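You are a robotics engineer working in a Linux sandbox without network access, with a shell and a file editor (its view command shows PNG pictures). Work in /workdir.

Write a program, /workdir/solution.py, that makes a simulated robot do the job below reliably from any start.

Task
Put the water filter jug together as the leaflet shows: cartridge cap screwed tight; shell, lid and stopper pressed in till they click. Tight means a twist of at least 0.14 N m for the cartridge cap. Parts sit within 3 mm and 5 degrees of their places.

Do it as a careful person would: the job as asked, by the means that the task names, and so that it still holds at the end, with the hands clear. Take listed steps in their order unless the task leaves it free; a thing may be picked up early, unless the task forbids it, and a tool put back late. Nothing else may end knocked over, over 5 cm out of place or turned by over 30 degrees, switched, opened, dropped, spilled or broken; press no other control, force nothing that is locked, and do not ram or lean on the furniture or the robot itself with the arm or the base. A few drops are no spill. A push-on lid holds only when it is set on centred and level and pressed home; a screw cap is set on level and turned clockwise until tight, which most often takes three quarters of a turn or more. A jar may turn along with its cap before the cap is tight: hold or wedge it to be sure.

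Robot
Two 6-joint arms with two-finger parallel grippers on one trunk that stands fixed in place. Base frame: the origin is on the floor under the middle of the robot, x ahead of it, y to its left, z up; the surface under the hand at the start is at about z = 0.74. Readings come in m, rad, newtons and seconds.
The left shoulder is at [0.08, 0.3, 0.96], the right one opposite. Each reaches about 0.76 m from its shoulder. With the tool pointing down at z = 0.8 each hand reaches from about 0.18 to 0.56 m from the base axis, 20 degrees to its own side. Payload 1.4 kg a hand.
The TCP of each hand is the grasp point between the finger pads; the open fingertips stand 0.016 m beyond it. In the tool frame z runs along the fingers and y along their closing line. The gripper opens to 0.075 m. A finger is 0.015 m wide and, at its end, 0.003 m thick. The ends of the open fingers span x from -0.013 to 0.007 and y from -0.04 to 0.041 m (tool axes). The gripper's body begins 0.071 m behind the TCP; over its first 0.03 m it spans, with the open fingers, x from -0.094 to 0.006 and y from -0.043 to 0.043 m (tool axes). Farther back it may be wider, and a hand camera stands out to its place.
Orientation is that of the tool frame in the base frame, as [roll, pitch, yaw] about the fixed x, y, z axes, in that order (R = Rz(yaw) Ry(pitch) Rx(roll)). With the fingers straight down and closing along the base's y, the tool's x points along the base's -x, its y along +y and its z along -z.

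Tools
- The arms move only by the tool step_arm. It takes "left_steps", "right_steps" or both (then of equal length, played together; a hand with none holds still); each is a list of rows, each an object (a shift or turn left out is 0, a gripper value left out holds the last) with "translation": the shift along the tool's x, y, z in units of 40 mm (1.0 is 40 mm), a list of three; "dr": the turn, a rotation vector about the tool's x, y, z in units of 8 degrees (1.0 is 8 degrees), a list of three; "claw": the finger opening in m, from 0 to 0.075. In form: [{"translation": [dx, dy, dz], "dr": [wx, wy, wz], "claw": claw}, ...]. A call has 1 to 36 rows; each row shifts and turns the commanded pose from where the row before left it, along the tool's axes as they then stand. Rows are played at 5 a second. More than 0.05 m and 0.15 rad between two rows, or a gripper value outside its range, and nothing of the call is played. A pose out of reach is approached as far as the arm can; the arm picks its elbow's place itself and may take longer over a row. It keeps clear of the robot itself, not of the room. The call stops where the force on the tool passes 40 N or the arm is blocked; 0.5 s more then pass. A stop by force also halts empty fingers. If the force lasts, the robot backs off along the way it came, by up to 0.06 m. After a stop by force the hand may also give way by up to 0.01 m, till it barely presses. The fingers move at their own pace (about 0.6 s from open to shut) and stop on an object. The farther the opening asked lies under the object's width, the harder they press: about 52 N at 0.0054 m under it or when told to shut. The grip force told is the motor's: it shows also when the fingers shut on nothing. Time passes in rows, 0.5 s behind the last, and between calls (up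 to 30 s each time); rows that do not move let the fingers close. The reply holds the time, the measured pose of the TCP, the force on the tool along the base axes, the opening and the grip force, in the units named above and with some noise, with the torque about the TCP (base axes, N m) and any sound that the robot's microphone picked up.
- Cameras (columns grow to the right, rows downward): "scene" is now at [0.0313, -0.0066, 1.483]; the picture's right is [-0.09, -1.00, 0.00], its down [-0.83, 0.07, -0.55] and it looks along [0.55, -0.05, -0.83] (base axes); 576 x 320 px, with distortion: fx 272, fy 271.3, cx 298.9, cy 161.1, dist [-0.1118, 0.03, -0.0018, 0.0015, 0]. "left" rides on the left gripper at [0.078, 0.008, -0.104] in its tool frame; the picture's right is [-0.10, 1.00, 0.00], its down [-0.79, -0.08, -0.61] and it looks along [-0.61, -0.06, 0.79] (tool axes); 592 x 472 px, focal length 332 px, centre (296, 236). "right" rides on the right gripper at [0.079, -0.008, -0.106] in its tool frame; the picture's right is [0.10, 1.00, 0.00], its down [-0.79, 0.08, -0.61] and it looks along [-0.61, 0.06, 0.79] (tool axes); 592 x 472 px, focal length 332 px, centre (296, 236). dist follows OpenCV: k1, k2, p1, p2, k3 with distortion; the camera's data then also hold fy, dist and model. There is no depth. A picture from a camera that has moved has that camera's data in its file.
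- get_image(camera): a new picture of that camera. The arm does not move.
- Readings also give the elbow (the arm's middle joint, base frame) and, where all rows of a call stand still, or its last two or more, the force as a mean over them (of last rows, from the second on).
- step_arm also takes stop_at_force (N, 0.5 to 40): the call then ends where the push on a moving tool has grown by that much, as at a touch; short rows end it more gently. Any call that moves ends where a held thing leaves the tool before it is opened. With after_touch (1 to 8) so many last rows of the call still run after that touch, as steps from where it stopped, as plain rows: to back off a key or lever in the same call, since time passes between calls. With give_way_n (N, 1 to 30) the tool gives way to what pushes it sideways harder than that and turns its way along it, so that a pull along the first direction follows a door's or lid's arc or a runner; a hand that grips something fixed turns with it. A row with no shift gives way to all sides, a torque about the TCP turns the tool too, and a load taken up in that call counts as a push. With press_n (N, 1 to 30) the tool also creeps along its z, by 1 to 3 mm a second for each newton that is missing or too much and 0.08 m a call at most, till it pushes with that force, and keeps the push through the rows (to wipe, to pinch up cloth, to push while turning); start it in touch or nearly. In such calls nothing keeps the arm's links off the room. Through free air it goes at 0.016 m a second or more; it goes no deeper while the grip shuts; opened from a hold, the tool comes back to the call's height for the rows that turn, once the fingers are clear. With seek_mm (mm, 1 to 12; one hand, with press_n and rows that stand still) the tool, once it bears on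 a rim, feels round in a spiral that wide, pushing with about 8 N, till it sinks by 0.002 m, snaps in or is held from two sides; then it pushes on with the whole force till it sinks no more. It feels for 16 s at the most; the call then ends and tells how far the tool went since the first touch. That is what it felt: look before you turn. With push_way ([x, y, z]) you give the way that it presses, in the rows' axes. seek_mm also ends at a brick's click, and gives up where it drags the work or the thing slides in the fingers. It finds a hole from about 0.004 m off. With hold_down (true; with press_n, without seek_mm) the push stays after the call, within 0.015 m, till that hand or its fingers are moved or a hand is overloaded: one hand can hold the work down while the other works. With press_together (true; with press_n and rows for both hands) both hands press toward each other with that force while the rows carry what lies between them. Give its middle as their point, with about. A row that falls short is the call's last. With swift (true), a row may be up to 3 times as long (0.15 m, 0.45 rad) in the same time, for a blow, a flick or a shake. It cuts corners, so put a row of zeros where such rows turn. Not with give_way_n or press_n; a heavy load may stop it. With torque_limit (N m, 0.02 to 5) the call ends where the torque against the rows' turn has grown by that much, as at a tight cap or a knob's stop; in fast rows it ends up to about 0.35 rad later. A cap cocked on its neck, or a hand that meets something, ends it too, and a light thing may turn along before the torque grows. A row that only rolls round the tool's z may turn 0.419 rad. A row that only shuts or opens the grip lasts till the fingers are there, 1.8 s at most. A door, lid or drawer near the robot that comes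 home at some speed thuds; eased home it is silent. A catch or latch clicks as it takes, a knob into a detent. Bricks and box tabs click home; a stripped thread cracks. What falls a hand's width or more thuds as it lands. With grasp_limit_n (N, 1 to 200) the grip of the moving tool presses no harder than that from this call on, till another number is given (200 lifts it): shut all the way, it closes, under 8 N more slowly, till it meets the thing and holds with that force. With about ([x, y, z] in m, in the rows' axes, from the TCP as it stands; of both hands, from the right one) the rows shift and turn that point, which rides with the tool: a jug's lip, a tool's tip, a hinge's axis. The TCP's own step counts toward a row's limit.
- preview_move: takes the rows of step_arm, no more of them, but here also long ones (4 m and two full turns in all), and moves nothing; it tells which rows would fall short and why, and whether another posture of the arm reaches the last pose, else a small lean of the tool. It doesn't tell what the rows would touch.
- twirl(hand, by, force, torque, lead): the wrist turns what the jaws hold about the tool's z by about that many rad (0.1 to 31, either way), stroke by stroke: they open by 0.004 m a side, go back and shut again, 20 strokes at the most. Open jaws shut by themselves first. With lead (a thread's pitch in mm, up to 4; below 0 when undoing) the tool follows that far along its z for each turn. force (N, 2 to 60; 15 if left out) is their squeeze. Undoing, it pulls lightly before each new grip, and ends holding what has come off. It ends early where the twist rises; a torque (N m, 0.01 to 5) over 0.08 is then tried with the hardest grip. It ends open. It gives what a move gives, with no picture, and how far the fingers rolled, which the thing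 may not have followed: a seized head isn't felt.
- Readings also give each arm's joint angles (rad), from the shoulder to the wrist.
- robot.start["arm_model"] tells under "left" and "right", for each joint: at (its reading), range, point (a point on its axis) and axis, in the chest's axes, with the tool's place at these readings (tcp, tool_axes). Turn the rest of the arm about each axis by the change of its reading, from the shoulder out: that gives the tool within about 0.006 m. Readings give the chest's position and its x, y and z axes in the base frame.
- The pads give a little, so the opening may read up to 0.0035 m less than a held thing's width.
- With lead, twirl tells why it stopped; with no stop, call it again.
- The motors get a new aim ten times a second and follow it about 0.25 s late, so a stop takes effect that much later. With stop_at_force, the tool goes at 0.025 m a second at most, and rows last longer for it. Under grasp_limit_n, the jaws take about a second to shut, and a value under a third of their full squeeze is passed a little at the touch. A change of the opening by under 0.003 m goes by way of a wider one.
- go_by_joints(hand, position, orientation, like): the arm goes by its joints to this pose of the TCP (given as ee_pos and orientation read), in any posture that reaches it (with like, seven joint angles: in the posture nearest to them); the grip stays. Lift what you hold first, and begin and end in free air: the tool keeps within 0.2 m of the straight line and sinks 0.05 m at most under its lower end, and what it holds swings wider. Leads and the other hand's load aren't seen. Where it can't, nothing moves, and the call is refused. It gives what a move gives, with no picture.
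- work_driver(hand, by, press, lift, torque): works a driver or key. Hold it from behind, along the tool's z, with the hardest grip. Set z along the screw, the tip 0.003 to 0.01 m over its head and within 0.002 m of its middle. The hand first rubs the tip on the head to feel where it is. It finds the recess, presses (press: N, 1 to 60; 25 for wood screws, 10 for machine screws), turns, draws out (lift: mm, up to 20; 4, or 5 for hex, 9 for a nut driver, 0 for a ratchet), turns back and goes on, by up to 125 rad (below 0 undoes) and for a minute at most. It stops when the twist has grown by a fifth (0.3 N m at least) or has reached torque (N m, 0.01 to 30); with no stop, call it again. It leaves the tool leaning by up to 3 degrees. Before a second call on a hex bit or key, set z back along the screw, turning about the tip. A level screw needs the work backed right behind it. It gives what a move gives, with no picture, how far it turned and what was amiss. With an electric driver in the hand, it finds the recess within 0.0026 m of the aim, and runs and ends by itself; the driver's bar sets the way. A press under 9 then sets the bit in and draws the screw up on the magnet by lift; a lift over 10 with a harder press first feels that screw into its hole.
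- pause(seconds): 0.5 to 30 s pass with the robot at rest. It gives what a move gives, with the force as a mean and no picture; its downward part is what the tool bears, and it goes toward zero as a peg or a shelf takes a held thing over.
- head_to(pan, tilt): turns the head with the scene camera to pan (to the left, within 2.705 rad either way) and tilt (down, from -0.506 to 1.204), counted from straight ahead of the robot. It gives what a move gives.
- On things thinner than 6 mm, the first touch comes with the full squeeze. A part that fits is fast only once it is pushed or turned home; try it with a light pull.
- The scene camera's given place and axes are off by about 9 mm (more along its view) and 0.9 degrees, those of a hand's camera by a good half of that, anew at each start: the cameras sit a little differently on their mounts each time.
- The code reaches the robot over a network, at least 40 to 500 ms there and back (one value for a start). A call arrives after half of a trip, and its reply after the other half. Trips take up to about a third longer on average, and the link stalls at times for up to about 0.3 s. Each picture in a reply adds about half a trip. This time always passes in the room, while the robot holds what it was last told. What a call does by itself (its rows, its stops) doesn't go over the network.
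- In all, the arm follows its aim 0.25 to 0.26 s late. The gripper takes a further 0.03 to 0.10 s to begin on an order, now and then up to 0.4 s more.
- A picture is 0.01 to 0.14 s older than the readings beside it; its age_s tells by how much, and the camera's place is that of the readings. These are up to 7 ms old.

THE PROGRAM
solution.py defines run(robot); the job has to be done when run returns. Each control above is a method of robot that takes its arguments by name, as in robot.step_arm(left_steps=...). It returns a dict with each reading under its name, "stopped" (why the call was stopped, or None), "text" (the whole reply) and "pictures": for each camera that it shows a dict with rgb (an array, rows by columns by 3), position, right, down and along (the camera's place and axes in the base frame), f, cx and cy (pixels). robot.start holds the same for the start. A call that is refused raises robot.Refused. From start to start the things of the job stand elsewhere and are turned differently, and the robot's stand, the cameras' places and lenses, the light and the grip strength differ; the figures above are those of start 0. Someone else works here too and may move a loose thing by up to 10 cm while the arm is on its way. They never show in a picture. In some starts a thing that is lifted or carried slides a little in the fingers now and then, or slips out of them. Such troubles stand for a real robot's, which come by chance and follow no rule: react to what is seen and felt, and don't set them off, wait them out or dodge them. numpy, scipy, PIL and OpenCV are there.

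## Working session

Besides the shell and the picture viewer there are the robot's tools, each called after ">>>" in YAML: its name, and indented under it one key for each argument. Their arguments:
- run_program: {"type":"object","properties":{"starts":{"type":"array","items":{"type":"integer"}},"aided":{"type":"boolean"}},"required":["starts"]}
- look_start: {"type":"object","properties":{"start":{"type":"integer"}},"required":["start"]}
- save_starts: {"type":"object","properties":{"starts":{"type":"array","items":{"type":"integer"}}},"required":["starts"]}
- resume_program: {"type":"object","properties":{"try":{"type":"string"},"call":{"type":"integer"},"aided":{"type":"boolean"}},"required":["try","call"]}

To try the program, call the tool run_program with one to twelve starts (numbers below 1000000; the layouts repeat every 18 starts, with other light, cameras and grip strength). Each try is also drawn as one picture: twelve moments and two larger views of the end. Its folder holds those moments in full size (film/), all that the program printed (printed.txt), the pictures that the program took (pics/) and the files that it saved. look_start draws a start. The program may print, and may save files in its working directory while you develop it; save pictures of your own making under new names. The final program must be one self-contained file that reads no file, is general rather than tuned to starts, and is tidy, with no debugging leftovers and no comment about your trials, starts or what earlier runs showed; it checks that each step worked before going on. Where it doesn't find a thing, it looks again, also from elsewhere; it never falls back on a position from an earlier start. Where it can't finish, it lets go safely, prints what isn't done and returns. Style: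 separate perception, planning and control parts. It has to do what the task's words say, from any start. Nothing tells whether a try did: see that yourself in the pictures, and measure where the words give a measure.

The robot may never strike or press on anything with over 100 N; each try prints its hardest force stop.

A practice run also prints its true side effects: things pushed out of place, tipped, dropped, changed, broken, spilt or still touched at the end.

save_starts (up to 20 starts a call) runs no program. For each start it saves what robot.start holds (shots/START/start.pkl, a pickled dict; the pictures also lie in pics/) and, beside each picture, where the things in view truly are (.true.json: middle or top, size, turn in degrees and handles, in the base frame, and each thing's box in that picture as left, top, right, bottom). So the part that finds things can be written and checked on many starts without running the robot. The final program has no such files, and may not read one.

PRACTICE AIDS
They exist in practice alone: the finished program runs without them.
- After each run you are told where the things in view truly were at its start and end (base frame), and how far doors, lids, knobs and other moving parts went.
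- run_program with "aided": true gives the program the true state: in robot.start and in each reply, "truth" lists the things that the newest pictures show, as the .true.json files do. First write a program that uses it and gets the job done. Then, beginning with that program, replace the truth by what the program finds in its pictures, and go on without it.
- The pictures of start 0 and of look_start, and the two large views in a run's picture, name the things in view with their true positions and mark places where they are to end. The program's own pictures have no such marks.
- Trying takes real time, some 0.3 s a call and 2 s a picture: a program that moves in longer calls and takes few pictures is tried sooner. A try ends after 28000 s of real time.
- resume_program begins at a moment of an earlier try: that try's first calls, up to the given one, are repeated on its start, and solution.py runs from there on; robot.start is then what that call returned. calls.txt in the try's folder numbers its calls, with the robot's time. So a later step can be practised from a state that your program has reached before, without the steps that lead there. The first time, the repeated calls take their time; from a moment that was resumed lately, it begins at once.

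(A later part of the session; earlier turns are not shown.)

```bash
cd /workdir; cat src/60_control.py; cat src/70_job.py
```

```text
# ======================================================================================
# Control: one arm
# ======================================================================================

TWIST_STEP = 5 * DEG


class Link:
    """The robot, its latest readings and the sounds that it has heard."""

    def __init__(self, robot):
        self.robot, self.readings, self.heard = robot, dict(robot.start), []

    def call(self, tool, **arguments):
        try:
            reply = getattr(self.robot, tool)(**arguments)
        except self.robot.Refused as refusal:
            raise Trouble(f"the robot refused a move: {refusal}")
        self.readings.update(reply)
        self.heard += [line for line in reply["text"].splitlines() if line.startswith("heard")]
        return reply

    def clicked(self):
        return any("snap" in sound or "click" in sound for sound in self.heard)

    def picture(self, camera):
        return self.call("get_image", camera=camera)["pictures"][camera]


def eased(count):
    """Shares of a way for so many rows, slow at both ends."""
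    speed = np.minimum(np.minimum(np.arange(count), np.arange(count)[::-1]) + 1, 3)
    return np.cumsum(speed) / speed.sum()


class Arm:
    def __init__(self, link, hand):
        self.link, self.hand = link, hand
        self.aim = self.pose  # the commanded pose, which the soft joints trail
        self.held = None  # the part in the fingers, in the tool frame
        self.stated_mount = self.mount = None

    @property
    def pose(self):
        readings = self.link.readings
        return Pose(Rotation.from_euler("xyz", readings[f"{self.hand}_orientation"]).as_matrix(), readings[f"{self.hand}_ee_pos"])

    @property
    def opening(self):
        return float(self.link.readings[f"{self.hand}_grip_width"])

    @property
    def force(self):
        return np.array(self.link.readings[f"{self.hand}_ft_force"], float)

    @property
    def torque(self):
        return np.array(self.link.readings[f"{self.hand}_wrist_torque"], float)

    def play(self, poses, claw=None, **options):
        """Commands poses row by row. Gives why the robot stopped, or None."""
        if min(slack_at(self.hand, pose) for pose in poses) < min(0.0, slack_at(self.hand, self.aim)) - 0.02:
            raise Trouble("the pose is out of reach")
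        poses = [a.toward(b, (i + 1) / count) for a, b in zip([self.aim, *poses], poses)
                 for count in [1 + int(max(np.divide(a.gap(b), (0.045, 0.14))))] for i in range(count)]
        for first in range(0, len(poses), 36):
            rows = []
            for pose in poses[first:first + 36]:
                step = self.aim.inverse() @ pose
                rows.append({"translation": (step.p / 0.04).tolist(), "dr": (rotvec(step.R) / (8 * DEG)).tolist()})
                self.aim = pose
            if claw is not None:
                rows[0]["claw"] = float(np.clip(claw, 0, MAX_OPENING))
            stopped = self.link.call("step_arm", **{f"{self.hand}_steps": rows}, **options)["stopped"]
            if stopped:
                self.aim = self.pose
                return stopped
        return None

    def glide(self, poses, claw=None):
        """Commands poses on a way that should be free."""
        stopped = self.play(poses, claw)
        if stopped:
            raise Trouble(f"the arm was stopped ({stopped})")

    def line(self, goal, pace=0.012, claw=None):
        distance, angle = self.aim.gap(goal)
        count = int(np.ceil(max(distance / pace, angle / (5 * pace), 1)))
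        self.glide([self.aim.toward(goal, share) for share in eased(count + 2 * (count > 1))], claw)

    def follow(self, route, claw=None):
        """Goes through postures, and checks the commanded pose against the readings at the end."""
        joints = np.vstack([np.linspace(a, b, 25) for a, b in zip(route, route[1:])])
        poses = poses_at(self.hand, joints)
        pace = (0.025, 0.1) if self.held else (0.036, 0.125)
        length = np.cumsum([0] + [max(np.divide(a.gap(b), pace)) + 1e-9 for a, b in zip(poses, poses[1:])])
        marks = eased(int(length[-1]) + 3) * length[-1]
        self.glide(poses_at(self.hand, np.array([np.interp(marks, length, column) for column in joints.T]).T), claw)
        if self.aim.gap(self.pose)[0] > 0.025:
            raise Trouble("something holds the hand back")
        self.aim = self.aim.toward(self.pose, 0.25)

    def settle(self, goal, tolerance=0.8 * MM, point=np.zeros(3), tries=6):
        """Nudges the command until a point of the tool is, by the readings, where the goal has it."""
        for attempt in range(tries):
            miss, turn = goal.apply(point) - self.pose.apply(point), rotvec(goal.R @ self.pose.R.T)
            crooked = attempt < 2 and norm(turn) > 0.8 * DEG
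            if norm(miss * [1, 1, 0.5]) < tolerance and not crooked:
                return
            if norm(miss) > 0.015:
                raise Trouble("something holds the hand back")
            aim = self.aim.turned(rot(0.7 * turn * crooked), self.aim.apply(point))
            self.glide([aim.shifted(0.7 * miss)] * 2)

    def reach(self, goal, tolerance=0.8 * MM, point=np.zeros(3), pace=0.012, claw=None):
        self.line(goal, pace, claw)
        self.settle(goal, tolerance, point)

    def miss(self, goal, point):
        return goal.apply(point) - self.pose.apply(point)

    def steady(self, goal, point, tolerance=0.4 * MM, tries=5):
        """Brings a point of the tool plumb over where the goal has it."""
        for _ in range(tries):
            miss = flat(self.miss(goal, point))
            if norm(miss) < tolerance:
                return
            self.glide([self.aim.shifted(0.7 * miss)])

    def lower(self, goal, point, step=2.5 * MM):
        """Lets a point of the tool down to where the goal has it, keeping it plumb. Gives whether it got there."""
        lags = []
        while (miss := self.miss(goal, point))[2] < -0.7 * MM:
            lags.append(self.pose.p[2] - self.aim.p[2])
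            if lags[-1] > np.clip(lags[0], 0, 0.003) + 0.006:
                return False
            self.glide([self.aim.shifted(0.6 * flat(miss) + max(miss[2], -step) * UP)])
        return True

    def bear_down(self, point, most):
        """Pushes down at a point of the tool, harder and harder, till something clicks."""
        pose = self.pose
        for force in range(4, most + 1, 2):
            if self.link.clicked() or self.play([pushing_aim(self.hand, pose, -force * UP, pose.apply(point))]):
                break
        self.line(pose, 0.02)

    def twist(self, point, span, push, limit):
        """Turns clockwise about the upright through a point of the tool, pushing down and yielding otherwise.
        Gives whether the torque rose to the limit and stayed there."""
        start, turned, strained = self.pose, 0.0, 0
        for _ in range(int(2 * span / TWIST_STEP)):
            rest = start.turned(rot_z(-turned), start.apply(point)).toward(self.pose, 0.7)
            pivot = rest.apply(point)
            self.glide([pushing_aim(self.hand, rest.turned(rot_z(-TWIST_STEP), pivot), -push * UP, pivot)])
            turned = -rotvec(self.pose.R @ start.R.T)[2]
            strained = strained + 1 if self.torque[2] > limit else 0
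            if strained == 3 or (turned > span - TWIST_STEP / 2 and not strained):
                break
        self.glide([self.pose])
        return strained == 3

    def grip(self, opening):
        """Sets the fingers and waits till they stand."""
        for _ in range(4):
            before = self.opening
            self.play([self.aim] * 2, opening)
            if abs(self.opening - opening) < MM or abs(self.opening - before) < 0.3 * MM:
                return

    def has(self, part):
        """Whether the shut fingers stand as far apart as this part keeps them."""
        return max(part.width - 0.006, 0.0004) < self.opening < part.width + (0.011 if part.wall else 0.005)

    def calibrate(self):
        shots = []
        for opening in (0.035, MAX_OPENING):
            self.grip(opening)
            shots.append((self.link.picture(self.hand), self.opening))
        self.stated_mount = self.pose.inverse() @ camera_of(shots[-1][0])
        match, self.mount = calibrate_mount(shots, self.stated_mount)
        return match

    def look(self):
        """A view from the hand's camera, and the tool's pose that goes with it."""
        picture = self.link.picture(self.hand)
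        tool = camera_of(picture) @ self.stated_mount.inverse()
        view = View(picture, tool @ self.mount)
        view.cover_gripper(tool, self.opening)
        return view, tool


# ======================================================================================
# Control: the job
# ======================================================================================

SEEN = 0.42  # the least match at which a part counts as found
PANS = (0.05, 0.45, -0.35)
HARDEST_PUSH = 26  # N
TIGHT = 0.3  # N m as read: the twist that is asked for, the joints' friction and a margin
CENTRED = 1.5 * MM


def parking(hand):
    yaw = 70 * DEG * SIDES[hand]
    return Pose(tool_axes(yaw, 10 * DEG), arm_base(hand) + 0.3 * heading(yaw) + 0.05 * UP)


class Job:
    def __init__(self, robot):
        self.link = Link(robot)
        self.arms = {hand: Arm(self.link, hand) for hand in SIDES}
        self.scene = self.planner = None
        self.head_error = np.zeros(3)  # from where the head's camera is said to be to where it is
        self.done = []

    # ---------------------------------------------------------------- getting about

    def travel(self, arm, goal, opening=None):
        other = next(other for other in self.arms.values() if other is not arm)
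        if goal.gap(parking(arm.hand))[0] > 0.01:
            self.park(other)
        centres, sizes, _ = self.planner.arm_balls(other.hand, joints_at(other.hand, other.pose)[None], other.opening)
        route = self.planner.path(arm.hand, arm.aim, goal, max(arm.opening, opening or 0), arm.held, (centres[0], sizes))
        if route is None:
            raise Trouble("there is no clear way for the arm")
        arm.follow(route, opening)

    def park(self, arm):
        if arm.pose.gap(parking(arm.hand))[0] > 0.03:
            self.travel(arm, parking(arm.hand))

    def withdraw(self, arm):
        """Takes the strain off an arm, lets go of what it should not lift, and raises it."""
        if arm.pose.gap(parking(arm.hand))[0] < 0.03:
            return
        arm.play([arm.pose])
        if not arm.held or not arm.has(arm.held.shape) or arm.held.shape in self.scene.inserted:
            self.let_go(arm)
        for lift in (0.09, 0.06, 0.03):
            if slack_at(arm.hand, arm.aim.shifted(lift * UP)) > 0:
                return arm.line(arm.aim.shifted(lift * UP))

    # ---------------------------------------------------------------- looking

    def prepare(self):
        for arm in self.arms.values():
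            match = arm.calibrate()
            start, end = joints_at(arm.hand, arm.aim), joints_at(arm.hand, parking(arm.hand))
            arm.follow([start, np.r_[start[0], end[1:]], end])
            if match < 0.7:
                arm.calibrate()
        self.scene = self.find_board()
        self.planner = Planner(self.scene)
        self.survey()
        self.register()

    def overview(self, pan):
        for arm in self.arms.values():
            self.park(arm)
        self.link.call("head_to", pan=pan, tilt=1.02)
        picture = self.link.picture("scene")
        return Survey(View(picture, camera_of(picture).shifted(self.head_error), zoom=2))

    def find_board(self):
        for pan in PANS:
            survey = self.overview(pan)
            found, camera = survey.board(), survey.view.camera
            if found and abs(found[1] / BOARD_SIZE[1] - 1) < 0.08:
                self.head_error = (camera.p[2] - BOARD_Z) * (BOARD_SIZE[1] / found[1] - 1) * UP
                survey.view.camera = camera.shifted(self.head_error)
                return Scene(survey.board()[0], survey.view.camera.p)
        raise Trouble("the board is not to be seen")

    def survey(self, wanted=None):
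        """Sees from the head where the jug and the loose parts are by now; turns it if the jug or a wanted part is missing."""
        taken = self.scene.inserted + [arm.held.shape for arm in self.arms.values() if arm.held]
        for pan in PANS:
            survey = self.overview(pan)
            match, jug = survey.jug(self.scene)
            if match > 0.3:
                self.scene.jug = jug
            survey.update(self.scene, [part for part in PARTS if part not in taken])
            if match > 0.3 and wanted in (None, *self.scene.loose):
                return

    def look_at(self, body, avoid, **wishes):
        hand, pose = self.planner.viewpoint(body, avoid=avoid, **wishes)
        avoid.append(pose)
        self.travel(self.arms[hand], pose, MAX_OPENING)
        return self.arms[hand].look()

    def register(self):
        """Shifts what the head has seen to where the hands find the jug."""
        tried, shifts = [], []
        for hand in 2 * list(SIDES):
            view, tool = self.look_at(self.scene.jug, tried, hands=[hand], distance=0.22)
            match, (jug, *_) = locate(view, self.scene.jug.pieces(), self.scene.bodies([JUG]), 0.045, 0.05)
            if match > 0.35:
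                shifts.append(flat(Fix(tool, jug).origin - self.scene.jug.foot))
            if len(shifts) == 2:
                break
        if not shifts:
            raise Trouble("the jug is not to be seen")
        self.scene.shift(np.mean(shifts, axis=0))
        self.head_error += np.mean(shifts, axis=0)

    def search(self, part):
        """Finds a patch that may be the part: from the head, or else with the hands all over the table."""
        self.survey(part)
        for x, y in ((0.13, 0), (0.13, 0.3), (0.13, -0.3), (-0.1, -0.3), (-0.12, 0), (-0.1, 0.3)):
            if part not in self.scene.loose:
                spot = self.scene.lying(part, self.scene.board.apply([x, y, 0]), UP)
                Survey(self.look_at(spot, [], distance=0.3)[0]).update(self.scene, [part])
        if part not in self.scene.loose:
            raise Trouble(f"the {part.name} is not to be seen")
        return self.scene.loose[part]

    def examine(self, part):
        """Finds a part, and makes sure with a close look what it is and how it lies."""
        self.scene.ruled_out.clear()
        for _ in range(5):
            guess, tried = self.search(part), []
            for _ in range(2):
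                match, body = recognise(self.look_at(guess, tried)[0], self.scene, guess)
                if match > SEEN:
                    break
            del self.scene.loose[part]
            if match > SEEN:
                self.scene.loose[body.shape] = self.scene.settled(body, guess)
            if part in self.scene.loose:
                return
            self.scene.ruled_out.append((part, guess.centre))
        raise Trouble(f"the {part.name} is not to be found")

    def check_held(self, arm, view, tool, others=()):
        """Sees how the part lies in the fingers by now."""
        part, expected = arm.held.shape, [arm.held.moved(tool)]
        if not arm.has(part):
            raise Trouble(f"the {part.name} is not in the hand")
        if len(outline(view, expected, others)[0]) > 0.5 * len(outline(view, expected)[0]):
            match, (body,) = locate(view, expected, others, 0.008)
            if match > 0.3:
                arm.held = body.moved(tool.inverse())

    def take_fix(self, arm, fix=None, sight=None):
        """Looks at the jug and what is in it, and at the part in the hand."""
        view, tool = sight or arm.look()
        guess = fix or Fix(tool, self.scene.seated(TANK))
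        bodies = [guess.expected(tool, Body(part, part.seat * UP)) for part in self.scene.inserted]
        jug = guess.expected(tool, Jug(-TANK_OVER_JUG * UP, UP, self.scene.jug.handle))
        hosts = [body for body in bodies if body.shape in (TANK, LID)] or jug.pieces()
        others = [body for body in bodies if body not in hosts]
        if arm.held:
            self.check_held(arm, view, tool, bodies)
            others.append(arm.held.moved(tool))
        for radius in (0.006, 0.025) if fix else (0.025,):
            match, (host, *_) = locate(view, hosts, others, radius, 2.5 * radius)
            if match > 0.35:
                return Fix(tool, host if bodies else Body(TANK, host.at(TANK_OVER_JUG), host.axis))
            if fix and not bodies:
                return fix
        raise Trouble("the jug is not where it was")

    def check_seat(self, arm, part, leeway):
        """Makes sure that a part sits level, and no more than the leeway over its seat."""
        view, tool = arm.look()
        fix = self.take_fix(arm, sight=(view, tool))
        if part in (TANK, LID, BLOCK):  # the fix has found the first two; the screen's height will tell of the block
            return
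        tank, *others = (fix.expected(tool, Body(other, other.seat * UP)) for other in self.scene.inserted if other is not part)
        match, height, tilt = seat_of(view, tank, part, [tank, *others])
        if match < 0.3 or abs(height - part.seat) > leeway or tilt > 6 * DEG:
            raise Trouble(f"the {part.name} does not sit in its place")

    # ---------------------------------------------------------------- taking and leaving

    def take(self, arm, held, pose):
        part = held.shape
        self.travel(arm, pose.shifted(0.045 * backing(pose.R)), opening_for(part))
        body, others = held.moved(pose), self.scene.bodies([part])
        for standoff, radius in ((0.022, 0.03), (0.0, 0.008)):
            view, tool = arm.look()
            match, (body,) = locate(view, [body], others, radius)
            if match < SEEN:
                raise Trouble(f"the {part.name} is not where it was")
            goal = carrying(pose, held, body)
            arm.reach(goal.shifted(standoff * backing(goal.R)), 1.2 * MM + standoff / 10)
        arm.grip(0)
        if not arm.has(part):
            raise Trouble(f"the fingers missed the {part.name}")
        arm.held = held
        del self.scene.loose[part]
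        arm.line(arm.aim.shifted(0.04 * UP))
        self.check_held(arm, *arm.look(), others)

    def put_down(self, arm, place):
        part = arm.held.shape
        (pose,) = least_awkward([self.planner.on_table(arm.hand, arm.held, place)])
        self.travel(arm, pose.shifted(0.04 * UP))
        self.check_held(arm, *arm.look())
        pose = carrying(pose, arm.held, place)
        arm.reach(pose.shifted(0.014 * UP), 2 * MM)
        arm.lower(pose.shifted(-0.014 * UP), arm.held.foot)
        self.scene.loose[part] = place
        self.let_go(arm, opening_for(part))
        arm.line(arm.aim.shifted(0.045 * backing(pose.R)))

    def let_go(self, arm, opening=None):
        arm.held = None
        arm.play([arm.aim.shifted(max(0.0, arm.pose.p[2] - arm.aim.p[2]) * UP)])
        arm.grip(opening or min(MAX_OPENING, arm.opening + 0.011))

    def fetch(self, part):
        """Gets a part into a hand, in a grasp with which it can be fitted. Gives that arm."""
        for _ in range(5):
            self.examine(part)
            hand, held, pose, stop = self.planner.next_move(self.scene.loose[part])
            self.take(self.arms[hand], held, pose)
            if stop is None:
                return self.arms[hand]
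            self.put_down(self.arms[hand], stop)
        raise Trouble(f"the {part.name} can't be brought upright")

    # ---------------------------------------------------------------- fitting

    def hover(self, arm, pose):
        """Brings the held part over the jug. The tank would hide the jug, so the arm comes in from the side, looking."""
        aside = 0.14 * arm.held.foot[1] / TANK.wall / norm(flat(pose.p - arm_base(arm.hand)))
        self.travel(arm, pose.turned(rot_z(aside), arm_base(arm.hand)))
        fix, height = None, arm.held.shape.release + headroom(arm.held.shape)[2]
        for share in (0.5, 0) if arm.held.shape is TANK else (0,):
            fix = self.take_fix(arm, fix)
            arm.line(fix.pose_for(pose, arm.held, height).turned(rot_z(share * aside), arm_base(arm.hand)))
        return fix

    def enter(self, arm, near, fix):
        """Lets the held part down through or over the rim. If it bears on the rim, tries again a little aside."""
        part = arm.held.shape
        ahead = unit(flat(-near.R[:, 0]))
        for forward, sideways in 1.4 * MM * np.array([(0, 0), (0, 0), (-1, 0), (1, 0), (0, 1), (0, -1), (-2, 0), (2, 0)]):
            def goal(height):
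                return fix.pose_for(near, arm.held, height).shifted(forward * ahead + sideways * np.cross(UP, ahead)), arm.held.foot

            arm.reach(goal(part.mouth + 0.009)[0], 1.5 * MM, arm.held.foot, 0.008)
            fix = self.take_fix(arm, fix)
            arm.reach(goal(part.mouth + 0.007)[0], 1.5 * MM, arm.held.foot, 0.008)
            arm.lower(*goal(part.mouth + 0.003))
            arm.steady(*goal(part.mouth + 0.003))
            if arm.lower(*goal(part.mouth - 0.005)):
                arm.lower(*goal(part.release - MM), 6 * MM)
            if arm.miss(*goal(min((part.mouth + part.release) / 2, part.release + 0.006)))[2] > 0:
                return
        raise Trouble(f"the {part.name} does not go in")

    def insert(self, arm):
        part = arm.held.shape
        (near,) = least_awkward([self.planner.at_jug(arm.hand, arm.held)])
        self.link.heard.clear()
        self.enter(arm, near, self.hover(arm, near.shifted(headroom(part))))
        self.scene.inserted.append(part)
        if part in (LID, STOPPER):
            arm.bear_down(arm.held.top, HARDEST_PUSH)
        self.let_go(arm)
        arm.line(arm.aim.shifted(headroom(part)))
        self.check_seat(arm, part, 7 * MM if part is CAP else 4 * MM)

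    def press(self, part):
        """Pushes on a part with the fingertips till it clicks."""
        hand, touching, near = self.planner.pressing(part, HARDEST_PUSH)
        arm = self.arms[hand]
        self.travel(arm, near.shifted(0.06 * UP), part.press)
        fix = self.take_fix(arm)
        arm.reach(fix.pose_for(near, touching, part.seat + 0.012), 1.5 * MM, touching.top)
        fix = self.take_fix(arm, fix)
        arm.lower(fix.pose_for(near, touching, part.seat - 0.003), touching.top)
        arm.bear_down(touching.top, HARDEST_PUSH)
        arm.line(arm.aim.shifted(0.06 * UP))
        self.check_seat(arm, part, 3 * MM)

    def clasp(self, arm, held, near, fix=None):
        """Shuts the fingers on a part that is in the jug."""
        part = held.shape
        if fix is None:
            self.travel(arm, near.shifted(headroom(part)), part.width + 0.012)
            fix = self.take_fix(arm)
            arm.reach(fix.pose_for(near, held, part.release + part.height - part.tips + 0.008), 1.5 * MM)
        arm.reach(fix.pose_for(near, held, (part.seat + part.release) / 2), 2 * MM)
        fix = self.take_fix(arm, fix)
        arm.settle(fix.pose_for(near, held, (part.seat + part.release) / 2))
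        arm.grip(0)
        if not arm.has(part):
            raise Trouble(f"the fingers missed the {part.name}")
        return fix

    def screw(self):
        """Turns the cap stroke by stroke till it is tight. Pushing down keeps the tank from turning along."""
        hand, held, first, span = self.planner.turning(CAP)
        arm, fix = self.arms[hand], None
        for turns in np.arange(0, 3, span / (2 * np.pi)):
            fix = self.clasp(arm, held, first, fix)
            tight = arm.twist(held.centre, span, max(6.0, 4 * turns), TIGHT)
            self.let_go(arm)
            if tight:
                arm.line(arm.aim.shifted(headroom(CAP)))
                return self.check_seat(arm, CAP, 2 * MM)
        raise Trouble("the cartridge cap does not get tight")

    def measure_tank(self):
        """How far the tank sits off the jug's axis. Each hand looks from its side, and sees best across its sight."""
        weights, total, tried = 1e-3 * np.eye(3), np.zeros(3), []
        for hand in SIDES:
            for _ in range(2):
                view, _ = self.look_at(self.scene.jug, tried, hands=[hand], lean=30 * DEG, distance=0.21)
                found, stack = locate(view, [self.scene.seated(part) for part in (TANK, LID, STOPPER)], (), 0.035, 0.05)
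                match, offset = tank_offset(view, stack, self.scene.jug.handle)
                if min(found, match) > 0.35:
                    sight = unit(flat(stack[0].foot - view.camera.p))
                    weight = np.eye(3) - 0.9 * np.outer(sight, sight)
                    weights, total = weights + weight, total + weight @ offset
                    break
        if not total.any():
            raise Trouble("the jug's wall is not to be seen")
        return np.linalg.solve(weights, total)

    def centre_tank(self):
        """The tank has some play in the jug: slides it to the middle by the stopper's knob."""
        for _ in range(5):
            offset = self.measure_tank()
            if norm(offset) < CENTRED:
                return
            hand, held, near, span = self.planner.turning(STOPPER)
            arm = self.arms[hand]
            fix = self.clasp(arm, held, near.turned(rot_z(-span / 2), self.scene.jug.foot))
            at_ease, shift = arm.aim, -offset - flat(fix.place_of(arm.pose, held).top) @ np.outer(*2 * [arm.pose.R[:, 1]])
            arm.steady(arm.pose.shifted(shift), held.top, tries=10)
            arm.glide([at_ease.shifted(shift)])
            self.let_go(arm)
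            arm.line(arm.aim.shifted(headroom(STOPPER)))
        raise Trouble("the tank does not stay in the middle of the jug")

    # ---------------------------------------------------------------- the whole job

    def fit(self, part):
        if part not in self.scene.inserted:
            self.insert(self.fetch(part))
        if part is CAP:
            self.screw()
        elif part.press is not None and not self.link.clicked():
            self.press(part)
            if not self.link.clicked():
                raise Trouble(f"the {part.name} does not click")

    def recover(self, part):
        """Frees the hands after a step that failed, and finds out what has become of the part."""
        for arm in self.arms.values():
            self.withdraw(arm)
        self.survey()
        for arm in self.arms.values():
            if arm.held:
                self.put_down(arm, self.planner.laying_aside(arm.hand, arm.held))

    def run(self):
        self.prepare()
        for part in PARTS:
            for attempt in range(3):
                try:
                    if attempt:
                        self.recover(part)
                    self.fit(part)
                    break
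                except Trouble:
                    if attempt == 2:
                        raise
            self.done.append(part)
        self.centre_tank()
        for arm in self.arms.values():
            self.park(arm)


def run(robot):
    Job(robot).run()
```

```bash
cd /workdir; cat src/00_geometry.py src/10_parts.py
```

```text
import numpy as np
import cv2
from scipy.spatial.transform import Rotation


class Trouble(Exception):
    """A step did not work."""


# ======================================================================================
# Geometry
# ======================================================================================

UP = np.array([0.0, 0.0, 1.0])
DEG = np.pi / 180
MM = 0.001


def unit(v):
    v = np.asarray(v, float)
    return v / np.maximum(np.linalg.norm(v, axis=-1, keepdims=True), 1e-12)


def norm(v):
    return float(np.linalg.norm(v))


def flat(v):
    """The horizontal part of a vector."""
    return np.array([v[0], v[1], 0.0])


def heading(angle):
    return np.array([np.cos(angle), np.sin(angle), 0.0])


def tilted(tilt, azimuth):
    return np.sin(tilt) * heading(azimuth) + np.cos(tilt) * UP


def bearing(v):
    return float(np.arctan2(v[1], v[0]))


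def wrap(angle):
    return (angle + np.pi) % (2 * np.pi) - np.pi


def angle_between(a, b):
    return float(np.arccos(np.clip(unit(a) @ unit(b), -1, 1)))


def rot(vector):
    return cv2.Rodrigues(np.array(vector, float))[0]


def rotvec(matrix):
    return Rotation.from_matrix(matrix).as_rotvec()


def rot_x(a):
    return rot([a, 0, 0])


def rot_y(a):
    return rot([0, a, 0])


def rot_z(a):
    return rot([0, 0, a])


def swing(a, b):
    """The shortest rotation that takes direction a to direction b."""
    axis = np.cross(a, b)
    if norm(axis) < 1e-9:
        axis = across(a)[0]
    return rot(unit(axis) * angle_between(a, b))


def across(axis, toward=(1.0, 0.13, 0.07)):
    """Two unit vectors square to an axis, the first as near to `toward` as can be."""
    first = unit(np.asarray(toward) - axis * (axis @ toward) + 1e-9)
    return first, np.cross(axis, first)


def box_distance(points, middle, size):
    beyond = np.abs(points - np.asarray(middle)) - np.asarray(size) / 2
    return np.linalg.norm(beyond.clip(0), axis=-1) + beyond.max(-1).clip(None, 0)


class Pose:
    """A rigid frame: rotation R and origin p."""

    def __init__(self, R=np.eye(3), p=(0, 0, 0)):
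        self.R, self.p = np.array(R, float), np.array(p, float)

    def __matmul__(self, other):
        return Pose(self.R @ other.R, self.R @ other.p + self.p)

    def apply(self, points):
        return np.asarray(points) @ self.R.T + self.p

    def inverse(self):
        return Pose(self.R.T, -self.R.T @ self.p)

    def shifted(self, by):
        return Pose(self.R, self.p + by)

    def turned(self, R, about):
        return Pose(R @ self.R, about + R @ (self.p - about))

    def toward(self, other, share):
        turn = rot(rotvec(other.R @ self.R.T) * share)
        return Pose(turn @ self.R, self.p + share * (other.p - self.p))

    def gap(self, other):
        """Distance and angle to another frame."""
        return norm(other.p - self.p), norm(rotvec(self.R.T @ other.R))


# ======================================================================================
# The parts
# ======================================================================================

class Shape:
    """A body of revolution. The profile lists (radius, height) in mm: out along the underside,
    up the outer wall and back in over the top. A third entry of 0 marks a corner that shows no line."""

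    def __init__(self, name, colour, profile):
        self.name, self.colour = name, colour
        self.corners = np.array([c[:2] for c in profile], float) * MM
        self.sharp = np.array([c[0] > 0 and c[2:] != (0,) for c in profile])
        self.ends = np.roll(self.corners, -1, axis=0)
        self.normals = unit((self.ends - self.corners)[:, ::-1] * [1, -1])
        self.radius, self.height = self.corners.max(axis=0)


class Body:
    """A shape at a place: the middle of its underside and the direction of its axis."""

    def __init__(self, shape, foot, axis=UP):
        self.shape, self.foot, self.axis = shape, np.array(foot, float), unit(axis)

    def at(self, height):
        return self.foot + height * self.axis

    @property
    def centre(self):
        return self.at(self.shape.height / 2)

    @property
    def top(self):
        return self.at(self.shape.height)

    @property
    def tilt(self):
        return angle_between(self.axis, UP)

    def moved(self, pose):
        return Body(self.shape, pose.apply(self.foot), pose.R @ self.axis)

    def shifted(self, by):
        return self.moved(Pose(p=by))

    def distance(self, points):
        """How far points are from the body; below zero inside it. Far points get a quick lower bound."""
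        local = points - self.foot
        z = local @ self.axis
        r = np.sqrt(np.maximum(np.einsum("ij,ij->i", local, local) - z * z, 0))
        half = self.shape.height / 2
        distance = np.hypot((r - self.shape.radius).clip(0), (np.abs(z - half) - half).clip(0))
        near = distance < 0.025
        if near.any():
            side = self.shape.ends - self.shape.corners
            offset = np.c_[r[near], z[near]][:, None] - self.shape.corners
            share = ((offset * side).sum(2) / (side ** 2).sum(1)).clip(0, 1)
            gaps = np.linalg.norm(offset - share[..., None] * side, axis=2)
            spans = (offset[..., 1] > 0) != (offset[..., 1] > side[:, 1])
            beyond = (offset[..., 1] * side[:, 0] - offset[..., 0] * side[:, 1]) * side[:, 1] > 0
            distance[near] = gaps.min(1) * (1 - 2 * ((spans & beyond).sum(1) % 2))
        return distance

    def extent(self):
        """The heights of the body's lowest and highest points."""
        r, z = self.shape.corners.T
        middle, spread = self.foot[2] + z * self.axis[2], r * np.sin(self.tilt)
        return (middle - spread).min(), (middle + spread).max()

    def rims(self):
        """Points all round each corner of the profile."""
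        e1, e2 = across(self.axis)
        phi = np.linspace(0, 2 * np.pi, 24, endpoint=False)[:, None, None]
        r, z = self.shape.corners.T[:, :, None]
        return (self.foot + z * self.axis + r * (np.cos(phi) * e1 + np.sin(phi) * e2)).reshape(-1, 3)

    def crossings(self, eye, rays):
        """Where rays from the eye cross each face, twice at most: multiples of the rays, infinite where they don't."""
        start = eye - self.foot
        z0, dz = start @ self.axis, (rays @ self.axis)[:, None]
        side0, side = start - z0 * self.axis, rays - dz * self.axis
        a, b, c = (side ** 2).sum(1)[:, None], (side @ side0)[:, None], side0 @ side0
        (r1, h1), (r2, h2) = self.shape.corners.T, self.shape.ends.T
        level = np.abs(h2 - h1) < 1e-6
        slope = (r2 - r1) / np.where(level, 1, h2 - h1)
        r0, dr = r1 + slope * (z0 - h1), slope * dz
        qa, qb, qc = a - dr * dr, b - r0 * dr, c - r0 * r0
        with np.errstate(all="ignore"):
            t = (-qb + np.sqrt(qb * qb - qa * qc) * [[[-1]], [[1]]]) / qa
            h = z0 + t * dz
            hits = np.where(~level & (t > 0) & ((h - h1) * (h - h2) <= 0), t, np.inf)
            t = (h1 - z0) / dz
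            r = np.sqrt(a * t * t + 2 * b * t + c)
            hits[0] = np.where(level & (t > 0) & ((r - r1) * (r - r2) <= 0), t, hits[0])
        return hits

    def cast(self, eye, rays):
        """Where rays from the eye first meet the body: multiples of each ray, and the normals there."""
        hits = self.crossings(eye, rays).min(0)
        t, normal = hits.min(1), self.shape.normals[hits.argmin(1)]
        local = eye + np.where(np.isfinite(t), t, 0)[:, None] * rays - self.foot
        return t, normal[:, :1] * unit(local - np.outer(local @ self.axis, self.axis)) + normal[:, 1:] * self.axis

    def lines(self, eye, spacing):
        """Points along the rims and the flanks seen from the eye, with tangents and outward directions."""
        shape = self.shape
        e1, e2 = across(self.axis, eye - self.foot)
        eye_r, eye_z = (eye - self.foot) @ e1, (eye - self.foot) @ self.axis
        rows = []
        for i, ((r, z), (r2, z2), (nr, nz)) in enumerate(zip(shape.corners, shape.ends, shape.normals)):
            if shape.sharp[i]:
                phi = np.linspace(-np.pi, np.pi, max(10, int(2 * np.pi * r / spacing)), endpoint=False)
                out = unit(shape.normals[i] + shape.normals[i - 1])
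                rows.append(np.c_[phi, np.tile([r, z, *out, 0], (len(phi), 1))])
            count = int(np.hypot(r2 - r, z2 - z) / spacing + 0.3)
            cosine = (nr * r - nz * (eye_z - z)) / (nr * eye_r) if nr > 0.5 else 1
            if count and abs(cosine) < 1:
                s = (np.arange(count) + 0.5) / count
                for phi in (np.arccos(cosine), -np.arccos(cosine)):
                    rows.append(np.c_[np.full(count, phi), r + s * (r2 - r), z + s * (z2 - z),
                                      np.tile([nr, nz, 1], (count, 1))])
        phi, r, z, nr, nz, flank = np.vstack(rows).T[:, :, None]
        radial = np.cos(phi) * e1 + np.sin(phi) * e2
        tangent = np.where(flank > 0, nr * self.axis - nz * radial, np.cos(phi) * e2 - np.sin(phi) * e1)
        return self.foot + r * radial + z * self.axis, tangent, nr * radial + nz * self.axis


def rod(name, colour, start, end, radius):
    length = norm(end - start) / MM
    return Body(Shape(name, colour, [(0, 0), (radius / MM, 0, 0), (radius / MM, length, 0), (0, length)]), start, end - start)


class Jug(Body):
    """The jug, with the direction in which its handle points. The spout is opposite."""

    HANDLE = MM * np.array([[(66, 31), (91, 41)], [(100.5, 52), (104.5, 132)], [(93, 146), (68, 147)]])

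    def __init__(self, foot, axis, handle):
        super().__init__(JUG, foot, axis)
        self.handle = across(self.axis, handle)[0]

    def moved(self, pose):
        return Jug(pose.apply(self.foot), pose.R @ self.axis, pose.R @ self.handle)

    def pieces(self):
        """The jug itself and the three bars of its handle."""
        ends = self.foot + self.HANDLE @ np.array([self.handle, self.axis])
        return [self] + [rod("handle", "blue", start, end, 7.7 * MM) for start, end in ends]

    def distance(self, points):
        local = (points - self.foot) @ np.c_[(*across(self.axis, self.handle), self.axis)]
        return np.min([super().distance(points), box_distance(local, (0.087, 0, 0.089), (0.05, 0.016, 0.132)),
                       box_distance(local, (-0.071, 0, 0.14), (0.014, 0.024, 0.06))], axis=0)

    def lines(self, eye, spacing):
        lines = super().lines(eye, spacing)
        local = lines[0] - self.foot
        round_there = (local @ self.handle > -0.048) | (local @ self.axis < 0.05)
        return [column[round_there] for column in lines]


class Part(Shape):
    """A shape that is to be fitted, with what it takes to handle it. Lengths are in mm.

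    seat, mouth, release: heights over the fitted tank's underside of the part's own underside when it
        is home, of the rim that it has to pass, and of its underside when the fingers let go.
    width, tips, wall: the thickness between the pads, the height on the part down to which the
        fingertips reach, and the radius of the wall if only that is pinched.
    lean: the most, in degrees, that the fingers may lean from the axis inside the tank.
    rests: the tilts, in degrees, at which it can lie on a table.
    press: the finger opening with which it is pressed till it clicks."""

    def __init__(self, name, colour, profile, seat, mouth, release, width, tips, lean, wall=0, rests=(0,), press=None):
        super().__init__(name, colour, profile)
        self.seat, self.mouth, self.release = seat * MM, mouth * MM, release * MM
        self.width, self.tips, self.wall = width * MM, tips * MM, wall * MM
        self.lean, self.rests = lean * DEG, np.array(rests) * DEG
        self.press = None if press is None else press * MM


JUG = Shape("jug", "glass", [(0, 0), (60.6, 0), (64.8, 170), (62.1, 170), (57.6, 4, 0), (0, 4)])
TANK = Part("tank", "white", [(26.3, 2.2, 0), (50, 0, 0), (55.1, 4.2), (58.3, 50), (67, 50), (67, 53), (57.5, 53), (58, 72),
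                              (55.3, 72), (52.6, 4.5, 0), (26.3, 3)],
            seat=0, mouth=50, release=0, width=3, tips=58.5, wall=56.5, lean=45)
SHELL = Part("cartridge shell", "blue", [(0, 0), (24.2, 0.6), (25.4, 3, 0), (25.3, 37.8), (31, 37.8), (31, 41.8), (25.3, 41.8),
                                         (25.4, 75), (22.6, 75), (22.6, 3, 0), (0, 3)],
             seat=-34.3, mouth=3, release=-24, width=50.6, tips=57, lean=38, rests=(0, 81, 180), press=44)
BLOCK = Part("carbon block", "black", [(0, 0), (21, 0.8), (21.1, 2, 0), (21.1, 60, 0), (21, 61.1), (0, 62)],
             seat=-30.3, mouth=41, release=-1, width=42, tips=44, lean=45, rests=(0, 90))
SCREEN = Part("screen", "white", [(0, 0), (20.8, 0, 0), (21.3, 0.4), (21.3, 2.5), (5.8, 2.5), (5.8, 17.9, 0), (5.4, 18.9),
                                  (0, 19)],
              seat=32, mouth=41, release=32.5, width=11.4, tips=7, lean=45)
CAP = Part("cartridge cap", "white", [(0, 23, 0), (26.7, 23, 0), (26.7, 0), (30.05, 0), (30.15, 23.7, 0), (29.5, 25), (0, 26.7)],
           seat=30.5, mouth=41, release=35, width=59, tips=10.5, lean=36, rests=(0, 90, 180))
LID = Part("lid", "blue", [(18.5, 10), (52.7, 7, 0), (52.7, 0), (54.7, 0), (54.7, 8.5), (60, 8.5), (60, 11), (42, 14.5, 0),
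                           (21.9, 16.8), (21.9, 28), (18.5, 28)],
           seat=64.7, mouth=72, release=65, width=43.8, tips=17, lean=45, press=36)
STOPPER = Part("stopper", "white", [(0, 0), (16.5, 0), (16.5, 9.8), (22, 9.8), (21.8, 12.3), (8.8, 12.7), (8.8, 27, 0),
                                    (8.3, 28.6), (0, 28.6)],
               seat=83.4, mouth=92.7, release=84, width=17.6, tips=15.5, lean=45, rests=(0, 61), press=0)
PARTS = (TANK, SHELL, BLOCK, SCREEN, CAP, LID, STOPPER)  # in the leaflet's order
TANK_OVER_JUG = 0.120

TABLE_Z = 0.74
BOARD_SIZE = np.array([0.22, 0.66, 0.016])
BOARD_Z = TABLE_Z + BOARD_SIZE[2]
```

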